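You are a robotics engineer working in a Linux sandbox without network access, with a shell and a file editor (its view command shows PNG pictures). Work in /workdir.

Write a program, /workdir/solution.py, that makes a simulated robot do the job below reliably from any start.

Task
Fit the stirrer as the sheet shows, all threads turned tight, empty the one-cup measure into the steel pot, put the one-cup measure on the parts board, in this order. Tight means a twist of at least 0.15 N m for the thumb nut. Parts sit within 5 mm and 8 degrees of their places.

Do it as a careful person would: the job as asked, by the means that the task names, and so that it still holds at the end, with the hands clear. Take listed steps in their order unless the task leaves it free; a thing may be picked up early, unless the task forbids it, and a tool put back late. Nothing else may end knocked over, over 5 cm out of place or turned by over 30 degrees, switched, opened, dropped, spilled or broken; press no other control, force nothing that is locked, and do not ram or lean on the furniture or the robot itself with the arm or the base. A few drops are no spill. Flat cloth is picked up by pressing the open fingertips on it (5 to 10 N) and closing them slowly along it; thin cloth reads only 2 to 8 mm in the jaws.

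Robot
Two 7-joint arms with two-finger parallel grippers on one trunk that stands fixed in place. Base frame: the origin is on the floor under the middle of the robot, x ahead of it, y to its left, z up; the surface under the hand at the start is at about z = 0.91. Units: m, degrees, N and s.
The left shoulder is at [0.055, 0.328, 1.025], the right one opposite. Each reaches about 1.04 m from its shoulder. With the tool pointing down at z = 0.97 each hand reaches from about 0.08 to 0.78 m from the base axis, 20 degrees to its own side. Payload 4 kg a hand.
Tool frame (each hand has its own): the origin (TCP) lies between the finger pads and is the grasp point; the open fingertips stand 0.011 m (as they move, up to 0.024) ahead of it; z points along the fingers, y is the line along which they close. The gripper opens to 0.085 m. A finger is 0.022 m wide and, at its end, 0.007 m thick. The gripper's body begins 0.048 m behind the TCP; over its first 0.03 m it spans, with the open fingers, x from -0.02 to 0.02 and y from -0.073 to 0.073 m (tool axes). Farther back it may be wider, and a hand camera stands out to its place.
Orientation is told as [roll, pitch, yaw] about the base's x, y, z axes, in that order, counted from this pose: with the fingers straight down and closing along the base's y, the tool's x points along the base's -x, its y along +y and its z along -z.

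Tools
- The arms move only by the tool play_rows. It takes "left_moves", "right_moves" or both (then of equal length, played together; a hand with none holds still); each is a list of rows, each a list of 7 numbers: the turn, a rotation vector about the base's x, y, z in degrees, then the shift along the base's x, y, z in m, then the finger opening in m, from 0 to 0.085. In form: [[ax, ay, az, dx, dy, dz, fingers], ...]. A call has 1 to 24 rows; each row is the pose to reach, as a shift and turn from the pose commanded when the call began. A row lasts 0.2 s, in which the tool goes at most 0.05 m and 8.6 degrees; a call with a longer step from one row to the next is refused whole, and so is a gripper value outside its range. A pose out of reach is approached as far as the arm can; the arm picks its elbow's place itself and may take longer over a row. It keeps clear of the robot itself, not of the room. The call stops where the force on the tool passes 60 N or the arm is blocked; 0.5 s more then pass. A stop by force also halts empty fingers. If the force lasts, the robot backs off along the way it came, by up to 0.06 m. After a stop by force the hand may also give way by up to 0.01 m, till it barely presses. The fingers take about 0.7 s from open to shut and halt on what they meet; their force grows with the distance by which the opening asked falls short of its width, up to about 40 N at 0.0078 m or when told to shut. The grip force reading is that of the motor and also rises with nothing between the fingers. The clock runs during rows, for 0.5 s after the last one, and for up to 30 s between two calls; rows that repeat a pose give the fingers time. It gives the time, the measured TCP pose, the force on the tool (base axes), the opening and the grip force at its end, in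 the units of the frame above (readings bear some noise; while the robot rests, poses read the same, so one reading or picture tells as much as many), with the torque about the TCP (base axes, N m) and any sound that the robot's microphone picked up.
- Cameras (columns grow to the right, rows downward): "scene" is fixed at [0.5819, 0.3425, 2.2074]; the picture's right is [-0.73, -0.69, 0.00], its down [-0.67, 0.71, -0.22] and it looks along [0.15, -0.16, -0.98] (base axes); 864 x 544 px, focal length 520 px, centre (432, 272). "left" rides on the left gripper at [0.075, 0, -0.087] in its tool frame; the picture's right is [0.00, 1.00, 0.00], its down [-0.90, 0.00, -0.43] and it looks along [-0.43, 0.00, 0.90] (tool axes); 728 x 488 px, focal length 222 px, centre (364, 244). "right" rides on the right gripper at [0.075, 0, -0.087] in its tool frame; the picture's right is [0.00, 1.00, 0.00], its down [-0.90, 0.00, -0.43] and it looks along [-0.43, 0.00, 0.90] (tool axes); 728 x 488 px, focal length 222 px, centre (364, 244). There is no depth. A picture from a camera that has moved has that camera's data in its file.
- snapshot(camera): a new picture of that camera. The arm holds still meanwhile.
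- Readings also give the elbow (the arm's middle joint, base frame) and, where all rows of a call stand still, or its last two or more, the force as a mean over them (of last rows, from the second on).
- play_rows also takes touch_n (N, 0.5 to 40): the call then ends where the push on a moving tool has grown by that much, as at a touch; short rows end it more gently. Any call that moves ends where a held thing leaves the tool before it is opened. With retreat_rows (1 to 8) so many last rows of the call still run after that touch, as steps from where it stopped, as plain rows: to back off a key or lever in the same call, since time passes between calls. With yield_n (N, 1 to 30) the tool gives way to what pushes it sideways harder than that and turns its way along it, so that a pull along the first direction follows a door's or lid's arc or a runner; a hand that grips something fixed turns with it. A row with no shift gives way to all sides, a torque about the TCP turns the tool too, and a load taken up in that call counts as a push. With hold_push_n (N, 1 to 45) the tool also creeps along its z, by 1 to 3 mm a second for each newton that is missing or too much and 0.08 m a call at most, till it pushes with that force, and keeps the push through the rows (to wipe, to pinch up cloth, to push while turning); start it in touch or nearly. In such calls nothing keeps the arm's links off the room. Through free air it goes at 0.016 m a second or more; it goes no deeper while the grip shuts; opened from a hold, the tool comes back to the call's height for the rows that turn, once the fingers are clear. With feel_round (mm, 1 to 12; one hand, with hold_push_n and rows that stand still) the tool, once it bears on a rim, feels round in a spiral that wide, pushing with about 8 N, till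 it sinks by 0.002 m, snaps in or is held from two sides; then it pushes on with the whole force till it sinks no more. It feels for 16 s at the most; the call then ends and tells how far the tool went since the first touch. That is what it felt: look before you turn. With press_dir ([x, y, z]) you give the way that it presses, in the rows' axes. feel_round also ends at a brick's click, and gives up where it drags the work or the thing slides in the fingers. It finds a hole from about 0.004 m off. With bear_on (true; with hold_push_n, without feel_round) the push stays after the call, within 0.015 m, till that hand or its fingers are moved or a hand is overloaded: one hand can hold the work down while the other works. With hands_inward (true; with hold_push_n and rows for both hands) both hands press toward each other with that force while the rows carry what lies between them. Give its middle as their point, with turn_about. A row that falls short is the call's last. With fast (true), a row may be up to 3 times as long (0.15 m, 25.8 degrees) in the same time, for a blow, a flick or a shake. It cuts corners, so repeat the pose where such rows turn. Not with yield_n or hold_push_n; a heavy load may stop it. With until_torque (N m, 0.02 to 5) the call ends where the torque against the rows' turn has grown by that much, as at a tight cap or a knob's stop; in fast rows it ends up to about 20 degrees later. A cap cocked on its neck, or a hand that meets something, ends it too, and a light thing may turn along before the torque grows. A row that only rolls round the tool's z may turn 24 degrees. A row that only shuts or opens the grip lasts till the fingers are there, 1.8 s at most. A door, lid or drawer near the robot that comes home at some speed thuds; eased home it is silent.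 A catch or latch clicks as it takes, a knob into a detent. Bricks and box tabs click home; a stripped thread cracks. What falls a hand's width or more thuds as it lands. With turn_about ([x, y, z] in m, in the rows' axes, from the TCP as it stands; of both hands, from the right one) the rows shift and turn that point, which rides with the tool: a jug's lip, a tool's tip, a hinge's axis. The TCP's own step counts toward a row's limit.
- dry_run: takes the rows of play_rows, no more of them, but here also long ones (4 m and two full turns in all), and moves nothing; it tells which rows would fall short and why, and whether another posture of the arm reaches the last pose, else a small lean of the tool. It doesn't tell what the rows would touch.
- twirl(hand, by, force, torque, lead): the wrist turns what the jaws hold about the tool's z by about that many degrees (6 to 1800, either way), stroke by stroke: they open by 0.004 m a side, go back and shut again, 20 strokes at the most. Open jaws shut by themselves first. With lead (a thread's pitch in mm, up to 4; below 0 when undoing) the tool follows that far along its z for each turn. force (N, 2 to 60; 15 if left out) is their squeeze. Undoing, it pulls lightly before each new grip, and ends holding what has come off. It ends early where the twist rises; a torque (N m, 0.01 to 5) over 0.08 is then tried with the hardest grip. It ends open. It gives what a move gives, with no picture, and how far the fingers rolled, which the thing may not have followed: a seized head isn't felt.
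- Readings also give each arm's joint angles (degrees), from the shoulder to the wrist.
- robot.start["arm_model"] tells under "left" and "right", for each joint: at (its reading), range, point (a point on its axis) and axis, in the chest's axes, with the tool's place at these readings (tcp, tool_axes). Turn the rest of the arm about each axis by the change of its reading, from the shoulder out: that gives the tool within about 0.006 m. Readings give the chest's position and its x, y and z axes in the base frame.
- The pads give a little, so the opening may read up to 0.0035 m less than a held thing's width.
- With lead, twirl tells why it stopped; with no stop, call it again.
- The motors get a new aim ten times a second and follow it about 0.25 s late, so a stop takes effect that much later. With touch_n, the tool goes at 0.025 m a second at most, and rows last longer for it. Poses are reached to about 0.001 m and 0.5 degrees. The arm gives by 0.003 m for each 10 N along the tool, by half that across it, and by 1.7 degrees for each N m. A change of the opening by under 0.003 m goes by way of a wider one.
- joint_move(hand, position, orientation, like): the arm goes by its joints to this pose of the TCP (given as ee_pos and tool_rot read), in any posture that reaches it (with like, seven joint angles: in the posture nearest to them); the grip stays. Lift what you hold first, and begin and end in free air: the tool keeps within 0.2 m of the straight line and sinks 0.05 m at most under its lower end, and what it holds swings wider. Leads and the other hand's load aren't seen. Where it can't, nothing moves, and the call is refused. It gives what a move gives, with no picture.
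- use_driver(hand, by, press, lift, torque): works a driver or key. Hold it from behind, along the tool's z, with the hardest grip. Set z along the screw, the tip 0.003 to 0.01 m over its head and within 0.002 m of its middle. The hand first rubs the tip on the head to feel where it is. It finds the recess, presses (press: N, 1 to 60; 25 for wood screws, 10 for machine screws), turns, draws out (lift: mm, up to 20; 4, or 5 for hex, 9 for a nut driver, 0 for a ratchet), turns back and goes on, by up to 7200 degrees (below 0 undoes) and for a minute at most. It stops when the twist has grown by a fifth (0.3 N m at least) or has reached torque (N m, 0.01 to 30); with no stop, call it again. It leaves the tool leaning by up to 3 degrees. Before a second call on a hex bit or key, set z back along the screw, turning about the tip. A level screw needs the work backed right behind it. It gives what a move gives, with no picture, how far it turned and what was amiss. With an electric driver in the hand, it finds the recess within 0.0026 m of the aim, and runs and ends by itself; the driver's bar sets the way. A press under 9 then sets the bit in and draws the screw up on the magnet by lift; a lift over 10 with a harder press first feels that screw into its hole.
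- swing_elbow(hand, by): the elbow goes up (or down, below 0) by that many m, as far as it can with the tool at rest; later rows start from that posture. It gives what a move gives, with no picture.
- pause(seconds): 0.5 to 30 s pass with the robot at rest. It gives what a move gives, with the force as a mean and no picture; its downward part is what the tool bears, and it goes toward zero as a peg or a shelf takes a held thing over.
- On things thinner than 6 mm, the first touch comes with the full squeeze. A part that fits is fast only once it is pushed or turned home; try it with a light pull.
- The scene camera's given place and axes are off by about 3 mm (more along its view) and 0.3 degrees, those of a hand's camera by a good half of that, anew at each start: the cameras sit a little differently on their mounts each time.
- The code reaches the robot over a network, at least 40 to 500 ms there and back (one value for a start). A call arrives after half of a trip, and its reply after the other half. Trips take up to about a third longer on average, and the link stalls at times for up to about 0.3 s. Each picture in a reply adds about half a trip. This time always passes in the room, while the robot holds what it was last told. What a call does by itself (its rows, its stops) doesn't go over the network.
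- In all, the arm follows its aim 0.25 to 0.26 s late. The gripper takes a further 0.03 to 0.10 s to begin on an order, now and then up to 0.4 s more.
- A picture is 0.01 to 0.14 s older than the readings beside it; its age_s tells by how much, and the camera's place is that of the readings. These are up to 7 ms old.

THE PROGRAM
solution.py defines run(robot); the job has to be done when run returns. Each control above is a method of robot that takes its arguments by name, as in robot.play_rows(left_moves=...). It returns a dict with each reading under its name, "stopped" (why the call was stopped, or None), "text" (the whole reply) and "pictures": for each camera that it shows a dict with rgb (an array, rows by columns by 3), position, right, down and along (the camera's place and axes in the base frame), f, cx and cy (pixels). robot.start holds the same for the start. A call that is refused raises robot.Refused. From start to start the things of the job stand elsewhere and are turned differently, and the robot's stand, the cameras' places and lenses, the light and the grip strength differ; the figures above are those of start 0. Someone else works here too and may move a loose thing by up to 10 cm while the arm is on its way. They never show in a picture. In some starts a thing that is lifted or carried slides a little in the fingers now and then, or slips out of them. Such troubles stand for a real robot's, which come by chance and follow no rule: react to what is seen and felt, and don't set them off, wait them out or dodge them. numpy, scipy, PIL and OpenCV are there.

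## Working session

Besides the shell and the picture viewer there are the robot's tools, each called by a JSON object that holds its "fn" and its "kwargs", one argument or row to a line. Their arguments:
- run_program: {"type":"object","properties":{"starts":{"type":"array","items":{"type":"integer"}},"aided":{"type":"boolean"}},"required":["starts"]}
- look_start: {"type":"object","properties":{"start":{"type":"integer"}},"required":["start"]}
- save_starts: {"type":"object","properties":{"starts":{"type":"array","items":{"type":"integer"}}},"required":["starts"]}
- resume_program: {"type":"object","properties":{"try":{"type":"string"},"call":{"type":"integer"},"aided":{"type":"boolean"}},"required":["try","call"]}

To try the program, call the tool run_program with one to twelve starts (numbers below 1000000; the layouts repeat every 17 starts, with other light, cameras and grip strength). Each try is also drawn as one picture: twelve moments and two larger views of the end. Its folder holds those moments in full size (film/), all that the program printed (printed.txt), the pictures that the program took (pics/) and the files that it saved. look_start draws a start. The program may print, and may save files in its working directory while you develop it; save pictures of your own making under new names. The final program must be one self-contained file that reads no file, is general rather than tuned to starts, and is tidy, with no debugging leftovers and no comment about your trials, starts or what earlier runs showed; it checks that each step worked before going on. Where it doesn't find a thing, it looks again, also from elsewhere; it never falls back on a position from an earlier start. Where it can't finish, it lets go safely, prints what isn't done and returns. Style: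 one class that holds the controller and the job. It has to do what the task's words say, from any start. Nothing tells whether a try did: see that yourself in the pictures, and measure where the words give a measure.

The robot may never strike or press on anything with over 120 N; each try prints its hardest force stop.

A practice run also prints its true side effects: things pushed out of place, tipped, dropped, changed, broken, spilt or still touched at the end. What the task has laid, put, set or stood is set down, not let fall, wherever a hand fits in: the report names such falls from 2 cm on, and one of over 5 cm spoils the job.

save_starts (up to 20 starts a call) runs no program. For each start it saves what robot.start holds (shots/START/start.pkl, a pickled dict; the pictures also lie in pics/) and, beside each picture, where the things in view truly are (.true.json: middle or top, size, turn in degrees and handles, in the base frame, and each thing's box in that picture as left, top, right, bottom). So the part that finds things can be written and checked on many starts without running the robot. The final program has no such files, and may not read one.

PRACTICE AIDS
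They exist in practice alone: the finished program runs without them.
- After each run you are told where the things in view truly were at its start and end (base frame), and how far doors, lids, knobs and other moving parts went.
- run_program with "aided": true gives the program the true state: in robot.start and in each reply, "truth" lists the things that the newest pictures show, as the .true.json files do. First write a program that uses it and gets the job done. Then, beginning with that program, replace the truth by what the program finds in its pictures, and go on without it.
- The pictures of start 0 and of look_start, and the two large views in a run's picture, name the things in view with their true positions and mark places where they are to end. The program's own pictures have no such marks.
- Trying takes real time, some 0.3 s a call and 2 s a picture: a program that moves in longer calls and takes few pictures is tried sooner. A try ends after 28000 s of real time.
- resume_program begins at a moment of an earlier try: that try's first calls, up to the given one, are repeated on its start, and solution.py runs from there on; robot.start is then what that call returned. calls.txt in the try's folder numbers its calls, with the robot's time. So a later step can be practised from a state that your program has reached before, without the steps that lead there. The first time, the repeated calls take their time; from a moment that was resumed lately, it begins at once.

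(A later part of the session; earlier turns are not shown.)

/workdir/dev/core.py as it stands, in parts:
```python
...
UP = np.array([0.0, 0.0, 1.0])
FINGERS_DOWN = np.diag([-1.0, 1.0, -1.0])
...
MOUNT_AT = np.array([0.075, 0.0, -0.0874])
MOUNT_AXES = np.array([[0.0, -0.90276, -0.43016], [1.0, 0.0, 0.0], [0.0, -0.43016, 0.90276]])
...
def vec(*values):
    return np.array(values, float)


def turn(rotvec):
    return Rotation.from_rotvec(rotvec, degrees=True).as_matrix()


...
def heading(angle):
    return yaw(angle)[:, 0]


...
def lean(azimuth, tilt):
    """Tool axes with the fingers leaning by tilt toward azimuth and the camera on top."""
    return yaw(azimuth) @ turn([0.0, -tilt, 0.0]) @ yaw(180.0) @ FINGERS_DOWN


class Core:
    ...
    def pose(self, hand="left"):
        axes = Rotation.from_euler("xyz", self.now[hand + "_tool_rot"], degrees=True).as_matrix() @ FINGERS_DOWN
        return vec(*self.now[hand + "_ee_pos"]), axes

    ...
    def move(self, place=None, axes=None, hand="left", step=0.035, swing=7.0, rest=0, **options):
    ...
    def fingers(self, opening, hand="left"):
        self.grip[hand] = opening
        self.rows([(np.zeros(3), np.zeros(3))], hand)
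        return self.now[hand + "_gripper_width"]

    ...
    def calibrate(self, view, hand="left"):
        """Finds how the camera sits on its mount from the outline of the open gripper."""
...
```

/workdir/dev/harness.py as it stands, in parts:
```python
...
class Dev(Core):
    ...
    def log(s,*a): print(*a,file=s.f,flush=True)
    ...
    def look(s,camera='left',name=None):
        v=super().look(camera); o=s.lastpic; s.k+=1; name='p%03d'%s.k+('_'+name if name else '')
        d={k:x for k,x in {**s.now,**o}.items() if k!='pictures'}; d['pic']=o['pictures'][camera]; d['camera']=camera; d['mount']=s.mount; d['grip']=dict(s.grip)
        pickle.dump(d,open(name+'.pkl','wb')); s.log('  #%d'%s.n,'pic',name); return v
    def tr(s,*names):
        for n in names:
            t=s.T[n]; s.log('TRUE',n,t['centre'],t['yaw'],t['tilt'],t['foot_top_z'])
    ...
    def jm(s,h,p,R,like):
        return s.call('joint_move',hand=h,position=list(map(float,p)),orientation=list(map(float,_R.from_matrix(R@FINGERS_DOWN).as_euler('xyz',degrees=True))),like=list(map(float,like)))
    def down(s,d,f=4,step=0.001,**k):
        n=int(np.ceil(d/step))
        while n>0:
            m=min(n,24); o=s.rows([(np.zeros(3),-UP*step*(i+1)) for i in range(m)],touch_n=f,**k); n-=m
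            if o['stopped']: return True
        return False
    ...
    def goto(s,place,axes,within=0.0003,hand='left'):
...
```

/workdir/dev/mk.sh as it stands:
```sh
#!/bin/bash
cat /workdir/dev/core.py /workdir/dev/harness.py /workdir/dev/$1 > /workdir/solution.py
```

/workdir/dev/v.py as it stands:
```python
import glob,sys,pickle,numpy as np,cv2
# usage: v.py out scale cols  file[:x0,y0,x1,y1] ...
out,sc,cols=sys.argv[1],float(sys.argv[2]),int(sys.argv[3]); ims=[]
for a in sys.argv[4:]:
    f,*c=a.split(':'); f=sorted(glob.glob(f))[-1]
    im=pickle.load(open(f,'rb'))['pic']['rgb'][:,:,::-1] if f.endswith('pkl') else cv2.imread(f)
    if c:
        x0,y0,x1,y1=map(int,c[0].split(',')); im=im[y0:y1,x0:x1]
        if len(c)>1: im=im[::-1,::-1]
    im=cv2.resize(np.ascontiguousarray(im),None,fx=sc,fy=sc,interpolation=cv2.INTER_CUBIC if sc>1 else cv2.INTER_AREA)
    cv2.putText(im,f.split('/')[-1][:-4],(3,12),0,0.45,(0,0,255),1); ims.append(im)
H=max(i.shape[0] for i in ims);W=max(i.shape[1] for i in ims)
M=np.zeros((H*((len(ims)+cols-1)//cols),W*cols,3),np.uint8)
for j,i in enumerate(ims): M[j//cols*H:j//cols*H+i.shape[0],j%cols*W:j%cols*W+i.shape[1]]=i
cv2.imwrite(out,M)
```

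View /tmp/a.png

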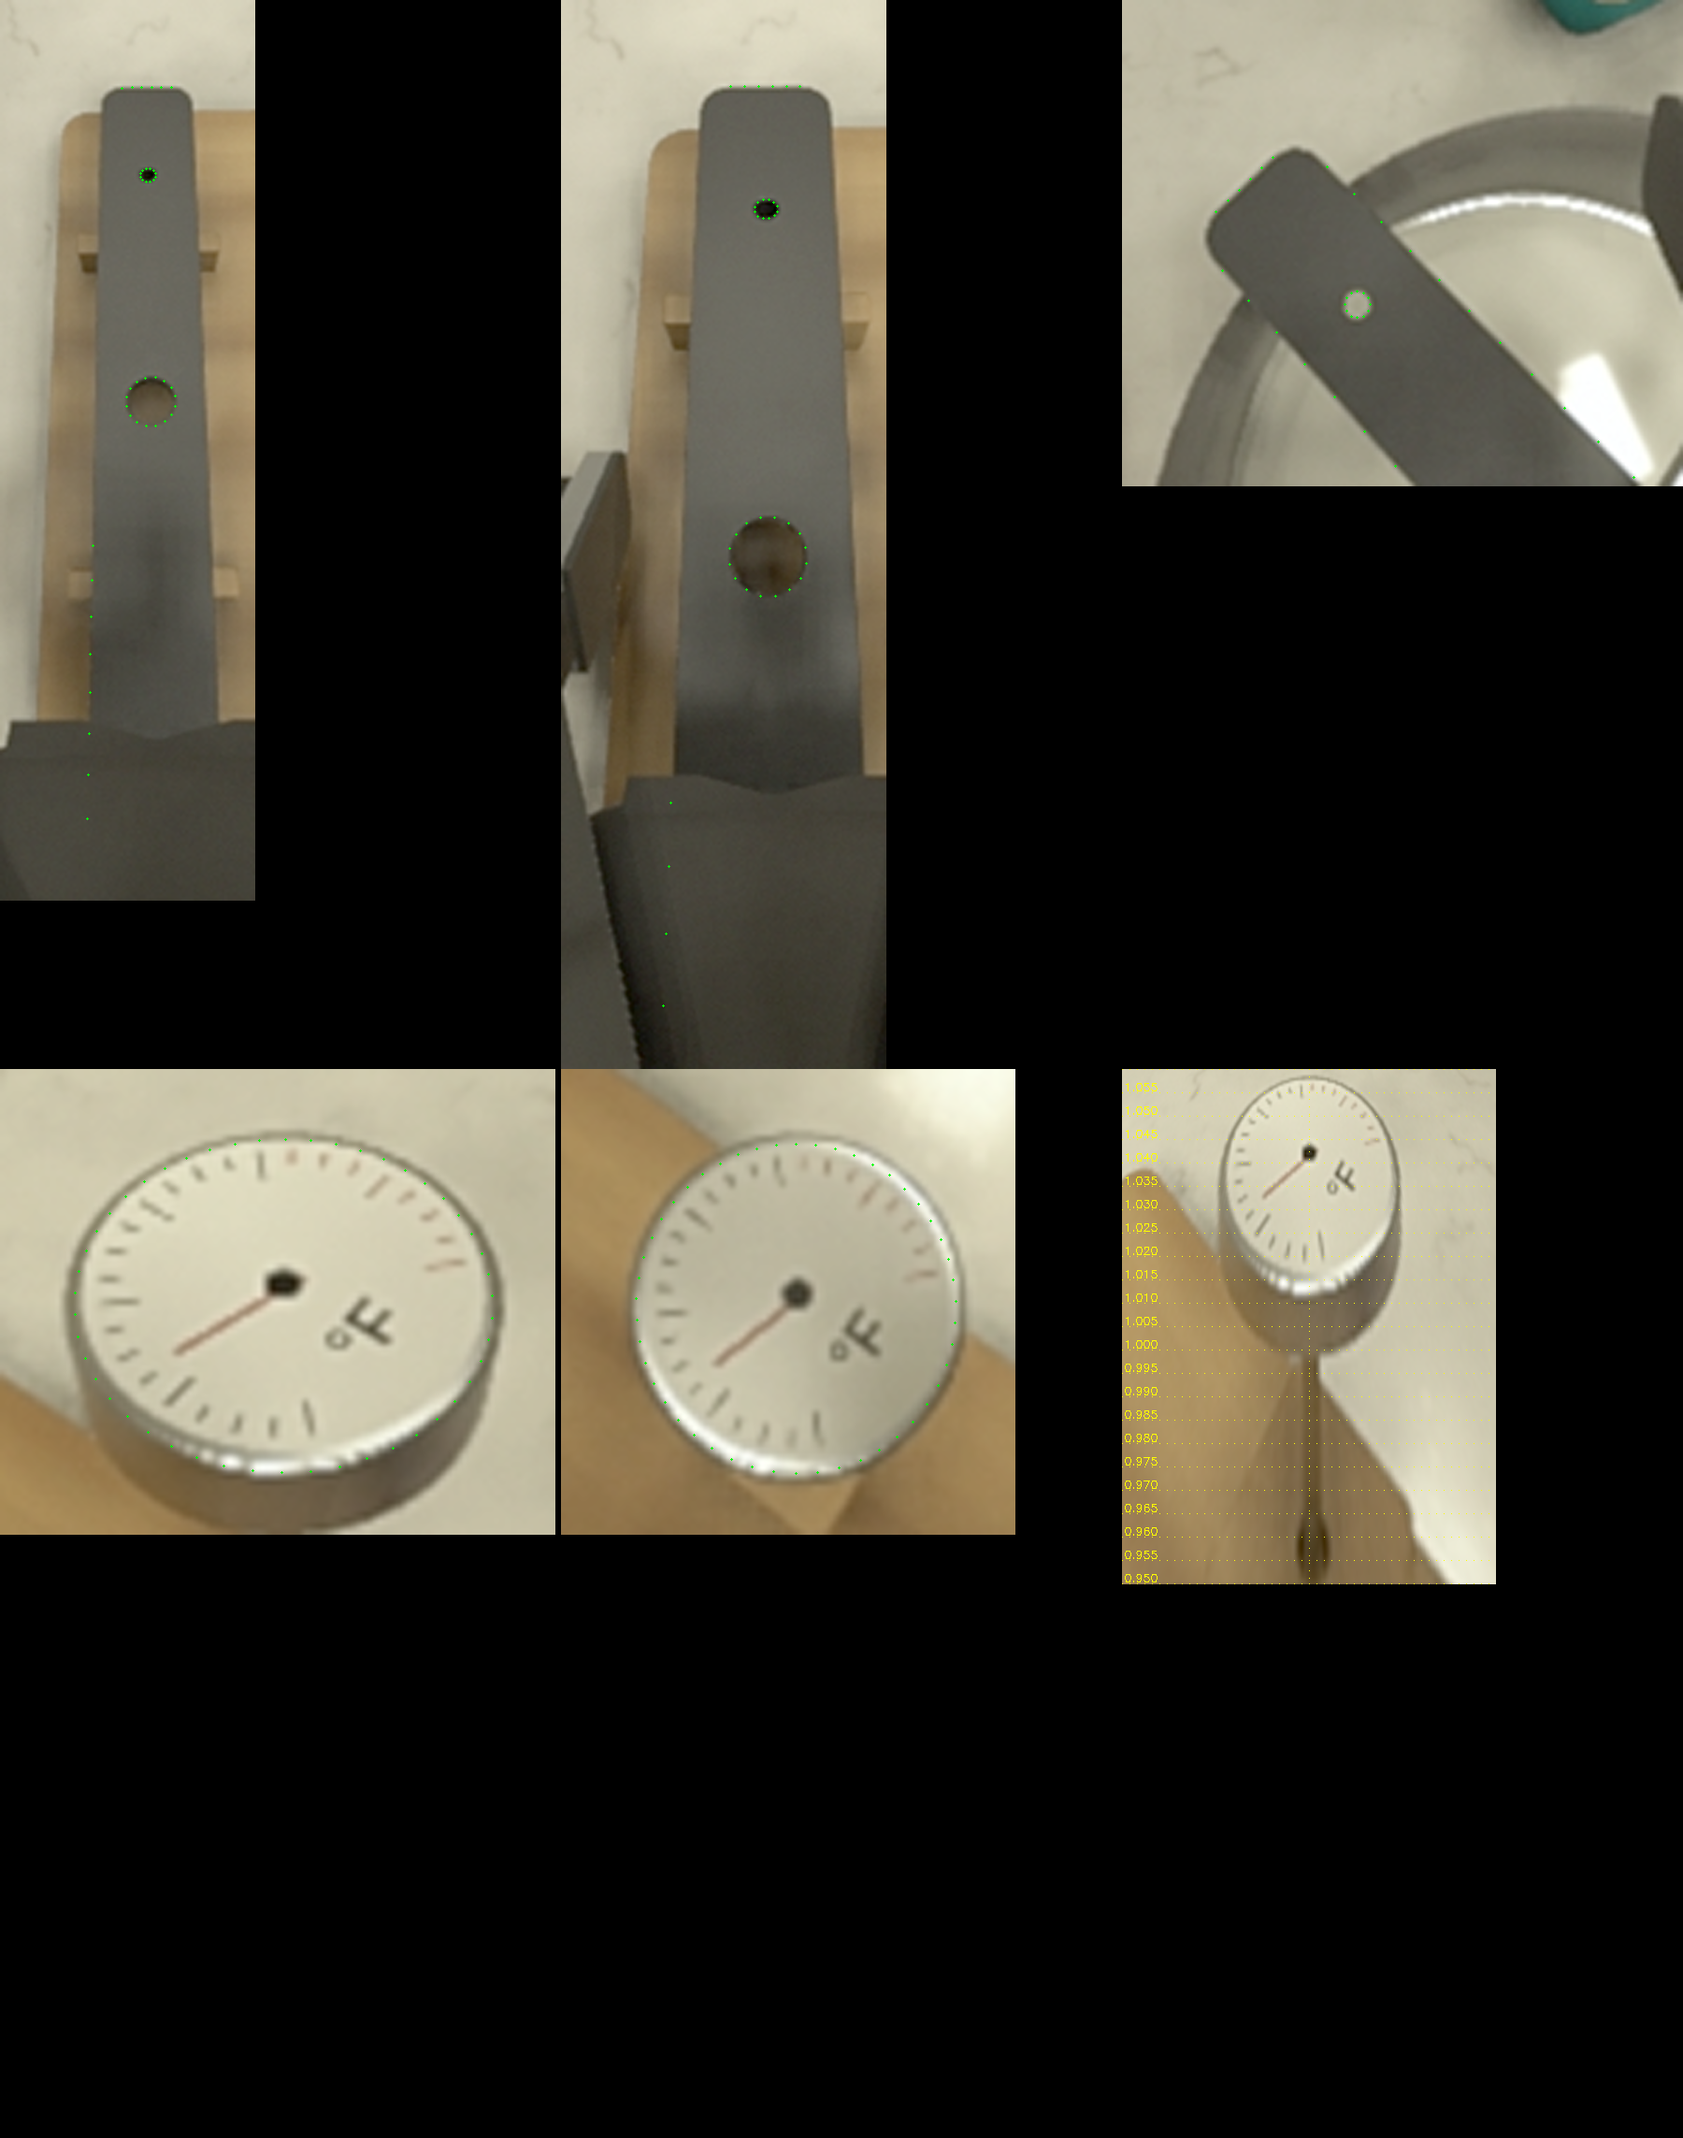

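```bash
cd /workdir/dev; tail -1 ../runs/018_start0/calls.txt; cat > e16.py <<'E'
def run(robot):
    s=Dev(robot); s.mount['left']=(MOUNT_AT+[.0004,-.0002,-.0025],turn([-.02,0,.06])@MOUNT_AXES)
    s.log(s.calibrate(s.look('right','cal'),'right'))
    t=vec(.4748,-.3016,0); R=lean(-56,50)
    s.grip['left']=.06; s.goto(t-.0086*heading(-56)+1.05*UP,R,.0007); s.look(name='g0'); s.fingers(0.0); v=s.look(name='g1'); s.tr('milk thermometer')
    s.move(s.pose()[0]+.06*UP,step=.015); s.look(name='g2'); s.tr('milk thermometer'); s.move(s.pose()[0]+.07*UP)
    st=vec(.47,-.10,1.18); s.move(st,lean(-10,50)); s.look(name='g3')
    s.move(vec(.545,-.21,1.175),turn([55,0,0])@FINGERS_DOWN,'right'); s.look('right','stem'); s.tr('milk thermometer')
    s.move(st,lean(-50,50)); s.look('right','stem'); s.look(name='g4')
    s.move(vec(.33,-.62,1.2),FINGERS_DOWN,'right')
    hole=vec(.7727,.1521,0)+.0781*heading(25.56); R=lean(-20,50)
    s.move(st+.03*UP,R); s.move(hole-.0086*heading(-20)+1.24*UP,R);  s.goto(hole-.0086*heading(-20)+1.195*UP,R,.0004); s.look(name='i0'); s.tr('milk thermometer','stirrer bridge')
    s.down(.02,2); s.look(name='i1'); s.tr('milk thermometer','stirrer bridge')
E
./mk.sh e16.py
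```

```text
224 494.9 s snapshot
```

{"fn": "resume_program", "kwargs": {
  "try": "018_start0",
  "call": 224,
  "aided": true
}}

```text
start 0: the program ran to its end; ended at 544 s after 35 calls; force stops 0; side effects: stir probe is still touched; picture: runs/019_start0/film.png
truly, at the start (base frame, m): stirring paddle middle [0.516, -0.01, 0.992], turned -48.0 degrees; stirrer bridge middle [0.576, -0.21, 0.934], turned -93.0 degrees; crank arm middle [0.458, -0.146, 0.94], turned -85.0 degrees; milk thermometer middle [0.474, -0.3, 0.98], turned -93.0 degrees; thumb nut middle [0.471, -0.228, 0.926], turned -93.0 degrees; one-cup measure middle [0.479, 0.244, 0.936], turned 26.0 degrees; steel pot middle [0.811, 0.066, 1.0], turned -64.0 degrees; parts board top [0.51, -0.135, 0.918], turned -93.0 degrees; parts board middle [0.51, -0.135, 0.939], turned -93.0 degrees; kitchen scale tare button middle [0.674, 0.38, 0.929], slid to -0.0 (shut 0.0, open 0.002); cooker oven dial middle [0.39, 0.63, 0.833], turned to 0.0 degrees (shut 0.0, open 260.0); glass measuring jug middle [0.757, -0.323, 0.968], turned -78.0 degrees; top left drawer unit drawer middle [0.622, 0.222, 0.779], slid to 0.0 (shut 0.0, open 0.475); kitchen scale middle [0.76, 0.435, 0.919], turned -90.0 degrees
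truly, at the end (base frame, m): stirring paddle middle [0.772, 0.152, 1.007], turned -47.0 degrees; stirrer bridge middle [0.772, 0.152, 1.046], turned 25.0 degrees; crank arm middle [0.784, 0.132, 1.085], turned -58.0 degrees; milk thermometer middle [0.84, 0.185, 1.118], turned -57.0 degrees; thumb nut middle [0.772, 0.152, 1.079], turned -39.0 degrees; one-cup measure middle [0.479, 0.244, 0.936], turned 26.0 degrees; steel pot middle [0.812, 0.065, 1.0], turned -64.0 degrees; parts board top [0.51, -0.135, 0.918], turned -93.0 degrees; black pot trivet middle [0.77, 0.15, 0.919], turned -90.0 degrees; open sugar bag middle [0.955, 0.02, 0.979], turned -82.0 degrees; dial middle [0.945, 0.35, 0.958], turned to 0.0 degrees (shut 0.0, open 355.0); short wooden spoon middle [0.76, 0.312, 0.918], turned 0.0 degrees; kitchen timer middle [0.945, 0.35, 0.927], turned -90.0 degrees; black dye cap middle [1.102, 0.201, 0.979], turned -80.0 degrees; pink dye cap middle [1.11, 0.154, 0.979], turned -80.0 degrees; purple dye cap middle [1.102, 0.107, 0.979], turned -80.0 degrees
truly, parts that move: kitchen scale tare button slides from 0 (shut) to 2 (open) mm: -0 at the start, -0 to -0 on the way, -0 at the end; cooker oven dial turns from 0 (shut) to 260 (open) degrees: 0 at the start, 0 to 0 on the way, 0 at the end; top left drawer unit drawer slides from 0 (shut) to 475 (open) mm: 0 at the start, 0 to 0 on the way, 0 at the end; dial turns from 0 (shut) to 355 (open) degrees: 0 at the start, 0 to 0 on the way, 0 at the end
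```

```bash
cd /workdir; cat runs/019_start0/log.txt | cut -c1-300 | grep -v "pic \|err" | head -64; python3 dev/v.py /tmp/a.png 0.8 3 runs/019_start0/p*_{g1,i0,i1,cal}.pkl runs/019_start0/p006_stem.pkl runs/019_start0/p007_stem.pkl
```

```text
(array([-0.0002,  0.0001,  0.0011, -0.033 ,  0.1765,  0.0607]), np.float64(0.9830508474576272))
  #2 play l t 497.0 [0.47, -0.2954, 1.051] [0.4, 49.8, 124.1] F [-0.5, -0.1, 0.0] T [0.01, 0.03, 0.01] w 0.0596 0.0 q [47, 34, -16, 82, 31, 18, -26]
  #4 play l t 499.1 [0.4702, -0.2936, 1.05] [0.4, 49.8, 124.2] F [-1.0, 0.1, 2.0] T [-0.02, 0.03, 0.0] w 0.0602 0.0 q [47, 34, -16, 82, 31, 18, -26]
  #7 play l t 502.6 [0.4697, -0.2942, 1.0502] [-0.4, 50.0, 123.6] F [0.2, 0.7, 0.7] T [0.0, 0.01, -0.02] w 0.038 39.8 q [48, 33, -16, 82, 32, 17, -27]
TRUE milk thermometer [0.473, -0.3, 0.98] -93.0 2 [0.917, 1.043]
  #9 play l t 505.7 [0.4696, -0.2945, 1.1101] [-0.3, 50.0, 123.6] F [-0.1, 0.4, 0.0] T [0.01, -0.02, 0.01] w 0.038 38.9 q [44, 31, -22, 75, 28, 27, -21]
TRUE milk thermometer [0.473, -0.3, 1.039] -93.0 2 [0.976, 1.102]
  #11 play l t 508.3 [0.4692, -0.2937, 1.1798] [-0.4, 50.0, 123.6] F [0.2, 0.1, 0.1] T [0.0, -0.04, 0.01] w 0.038 38.7 q [43, 30, -25, 65, 25, 39, -16]
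  #12 play l t 511.1 [0.4711, -0.1009, 1.1791] [-0.1, 50.0, 169.7] F [0.4, -0.6, -0.1] T [0.03, 0.0, -0.04] w 0.038 39.2 q [66, 16, 1, 83, 48, 57, -73]
  #14 play r t 514.0 [0.4005, -0.4552, 1.1886] [18.0, -0.3, -0.1] F [0.3, 0.5, 0.0] T [-0.01, 0.0, 0.02] w 0.0853 0.0 q [-175, -22, -113, 67, -32, 117, -129] right hand out of reach, approached as far as the arm can: row 6 (row 6: joint 1, 6 at its end (1 is at the shoulder); short by 0.021 m and 3.
TRUE milk thermometer [0.478, -0.102, 1.108] -47.0 2 [1.045, 1.171]
  #16 play l t 517.5 [0.4697, -0.0996, 1.18] [0.0, 50.2, 129.9] F [-0.2, -1.1, -0.5] T [-0.01, -0.01, 0.01] w 0.038 39.3 q [17, 9, -31, 94, 2, 28, 3]
  #19 play r t 520.7 [0.3776, -0.5083, 1.1925] [11.7, -0.3, -0.1] F [-0.6, 0.0, -0.7] T [0.0, 0.03, -0.03] w 0.0853 0.0 q [-176, -24, -102, 66, -31, 118, -118] right hand out of reach, approached as far as the arm can: row 4 (row 4: joint 1, 6 at its end (1 is at the shoulder); short by 0.032 m and 
  #20 play l t 523.2 [0.47, -0.0999, 1.2116] [0.4, 49.7, 160.3] F [-0.4, 0.3, -0.3] T [0.02, 0.02, -0.01] w 0.038 39.5 q [56, 12, -7, 83, 42, 52, -59]
  #21 play l t 527.5 [0.8355, 0.1901, 1.2409] [0.1, 50.4, 160.1] F [0.5, -0.2, -0.6] T [0.02, 0.0, -0.01] w 0.038 39.6 q [1, 37, -12, 40, -2, 54, 12]
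  #22 play l t 529.1 [0.8364, 0.1875, 1.1954] [-0.3, 49.9, 159.8] F [-0.7, 0.5, -0.3] T [0.01, 0.02, 0.0] w 0.038 39.5 q [1, 36, -13, 49, -2, 46, 13]
  #24 play l t 531.2 [0.8342, 0.1883, 1.1945] [-0.2, 49.9, 159.8] F [-0.9, -0.9, -0.8] T [0.0, -0.03, -0.03] w 0.038 39.7 q [1, 36, -13, 50, -2, 46, 13]
  #26 play l t 533.2 [0.8351, 0.1889, 1.1949] [-0.2, 49.9, 159.8] F [-0.2, -0.3, 0.2] T [-0.02, 0.01, -0.02] w 0.038 39.2 q [1, 36, -13, 50, -2, 46, 13]
  #28 play l t 535.3 [0.8358, 0.1897, 1.1951] [-0.2, 49.9, 159.8] F [0.2, 0.8, -1.2] T [0.02, -0.01, 0.0] w 0.038 39.7 q [1, 36, -13, 50, -3, 46, 13]
  #30 play l t 537.4 [0.8357, 0.1896, 1.1952] [-0.2, 49.9, 159.8] F [0.1, 0.6, 0.8] T [0.0, 0.03, -0.02] w 0.038 39.4 q [1, 36, -13, 50, -3, 46, 13]
  #32 play l t 539.5 [0.8339, 0.1894, 1.1945] [0.1, 50.4, 160.1] F [1.0, -0.6, -1.6] T [0.02, -0.03, 0.01] w 0.038 39.6 q [0, 36, -13, 51, -3, 45, 14]
TRUE milk thermometer [0.84, 0.187, 1.124] -57.0 2 [1.061, 1.187]
TRUE stirrer bridge [0.772, 0.152, 1.046] 25.0 0 [1.036, 1.056]
  #34 play l t 542.8 [0.8339, 0.1882, 1.1883] [0.0, 50.3, 160.0] F [0.4, 0.1, 1.4] T [0.03, -0.02, -0.01] w 0.038 39.7 q [0, 35, -13, 52, -3, 44, 14] stopped in row 8 TOUCH
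TRUE milk thermometer [0.84, 0.185, 1.118] -57.0 2 [1.055, 1.181]
TRUE stirrer bridge [0.772, 0.152, 1.046] 25.0 0 [1.036, 1.056]
```

View /tmp/a.png

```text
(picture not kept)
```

```bash
cd /workdir/dev; tail -1 ../runs/019_start0/calls.txt; cat > e17.py <<'E'
def run(robot):
    s=Dev(robot); s.mount['left']=(MOUNT_AT+[.0004,-.0002,-.0025],turn([-.02,0,.06])@MOUNT_AXES)
    s.move(s.pose()[0]+.04*UP)
    s.jm('right',vec(.42,-.64,1.18),lean(-15,45),[20,4,0,90,0,50,0])
    s.log(s.calibrate(s.look('right','cal'),'right'))
    st=vec(.55,-.08,1.20); s.move(st,lean(-5,50)); s.look(name='g3')
    s.move(vec(.53,-.24,1.14),lean(50,60),'right'); s.look('right','stem'); s.tr('milk thermometer')
    s.move(st,lean(-70,50)); s.look('right','stem'); s.look(name='g4'); s.tr('milk thermometer')
    s.move(vec(.42,-.64,1.18),lean(-15,45),'right')
E
./mk.sh e17.py
```

```text
259 543.3 s snapshot
```

{"fn": "resume_program", "kwargs": {
  "try": "019_start0",
  "call": 259,
  "aided": true
}}

```text
start 0: the program ran to its end; ended at 573 s after 11 calls; force stops 0; side effects: stir probe is still touched; picture: runs/020_start0/film.png
truly, at the start (base frame, m): stirring paddle middle [0.516, -0.01, 0.992], turned -48.0 degrees; stirrer bridge middle [0.576, -0.21, 0.934], turned -93.0 degrees; crank arm middle [0.458, -0.146, 0.94], turned -85.0 degrees; milk thermometer middle [0.474, -0.3, 0.98], turned -93.0 degrees; thumb nut middle [0.471, -0.228, 0.926], turned -93.0 degrees; one-cup measure middle [0.479, 0.244, 0.936], turned 26.0 degrees; steel pot middle [0.811, 0.066, 1.0], turned -64.0 degrees; parts board top [0.51, -0.135, 0.918], turned -93.0 degrees; parts board middle [0.51, -0.135, 0.939], turned -93.0 degrees; kitchen scale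 tare button middle [0.674, 0.38, 0.929], slid to -0.0 (shut 0.0, open 0.002); cooker oven dial middle [0.39, 0.63, 0.833], turned to 0.0 degrees (shut 0.0, open 260.0); glass measuring jug middle [0.757, -0.323, 0.968], turned -78.0 degrees; top left drawer unit drawer middle [0.622, 0.222, 0.779], slid to 0.0 (shut 0.0, open 0.475); kitchen scale middle [0.76, 0.435, 0.919], turned -90.0 degrees
truly, at the end (base frame, m): stirrer bridge middle [0.772, 0.152, 1.046], turned 25.0 degrees; crank arm middle [0.784, 0.132, 1.085], turned -58.0 degrees; milk thermometer middle [0.552, -0.089, 1.128], turned -107.0 degrees; thumb nut middle [0.772, 0.152, 1.079], turned -39.0 degrees; one-cup measure middle [0.479, 0.244, 0.936], turned 26.0 degrees; steel pot middle [0.812, 0.065, 1.0], turned -64.0 degrees; parts board top [0.51, -0.135, 0.918], turned -93.0 degrees; parts board middle [0.51, -0.135, 0.939], turned -93.0 degrees; milk bottle cap middle [0.849, -0.198, 1.158], turned -90.0 degrees; glass milk bottle middle [0.849, -0.198, 1.036], turned -90.0 degrees; orange bottle cap middle [0.793, -0.727, 1.085], turned 178.0 degrees; glass measuring jug middle [0.757, -0.323, 0.968], turned -78.0 degrees; short whisk middle [0.87, -0.072, 0.937], turned 2.0 degrees; small milk bottle middle [0.793, -0.727, 1.0], turned 178.0 degrees; orange bottle cap middle [0.84, -0.666, 1.085], turned -128.0 degrees
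truly, parts that move: kitchen scale tare button slides from 0 (shut) to 2 (open) mm: -0 at the start, -0 to -0 on the way, -0 at the end; cooker oven dial turns from 0 (shut) to 260 (open) degrees: 0 at the start, 0 to 0 on the way, 0 at the end; top left drawer unit drawer slides from 0 (shut) to 475 (open) mm: 0 at the start, 0 to 0 on the way, 0 at the end; dial turns from 0 (shut) to 355 (open) degrees: 0 at the start, 0 to 0 on the way, 0 at the end
```

```bash
cd /workdir; cat runs/020_start0/log.txt | cut -c1-300 | grep -v "pic \|err" | head -64; python3 dev/v.py /tmp/a.png 1 2 runs/020_start0/p003_stem.pkl runs/020_start0/p004_stem.pkl
```

```text
  #1 play l t 544.7 [0.8335, 0.1897, 1.2273] [0.0, 50.0, 160.0] F [-0.6, -0.1, -0.2] T [0.01, 0.03, 0.01] w 0.0381 39.4 q [1, 36, -12, 43, -2, 52, 13]
  #2 join r t 554.5 [0.42, -0.64, 1.18] [-0.3, 45.0, 164.9] F [-1.0, 0.1, 2.0] T [-0.02, 0.03, 0.0] w 0.0853 0.1 q [-4, -6, 51, 102, -32, 50, 55]
(array([-0.0002,  0.0001,  0.0011, -0.0812,  0.1835,  0.0692]), np.float64(0.903954802259887))
  #4 play l t 559.0 [0.5516, -0.0775, 1.203] [0.4, 50.1, 175.1] F [-0.2, 0.1, -0.2] T [0.02, 0.01, -0.01] w 0.0381 39.7 q [62, 20, 9, 73, 40, 57, -63]
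  #6 play r t 563.5 [0.5294, -0.2395, 1.1403] [0.5, 60.2, -129.6] F [0.1, 0.1, -0.1] T [0.01, 0.01, 0.0] w 0.0853 0.1 q [19, 6, 45, 114, -72, 67, 110]
TRUE milk thermometer [0.558, -0.079, 1.133] -42.0 2 [1.07, 1.196]
  #8 play l t 567.7 [0.5489, -0.0826, 1.1987] [-0.6, 50.3, 109.7] F [-0.8, 0.7, -0.9] T [-0.05, 0.02, 0.0] w 0.0381 39.6 q [-8, 27, -54, 75, -7, 45, 39]
TRUE milk thermometer [0.552, -0.089, 1.128] -107.0 2 [1.065, 1.191]
  #11 play r t 572.9 [0.4211, -0.6415, 1.1799] [-0.1, 44.6, 165.1] F [-0.3, 0.4, -0.1] T [-0.02, 0.01, -0.03] w 0.0853 0.2 q [-4, -5, 52, 101, -32, 51, 55]
```

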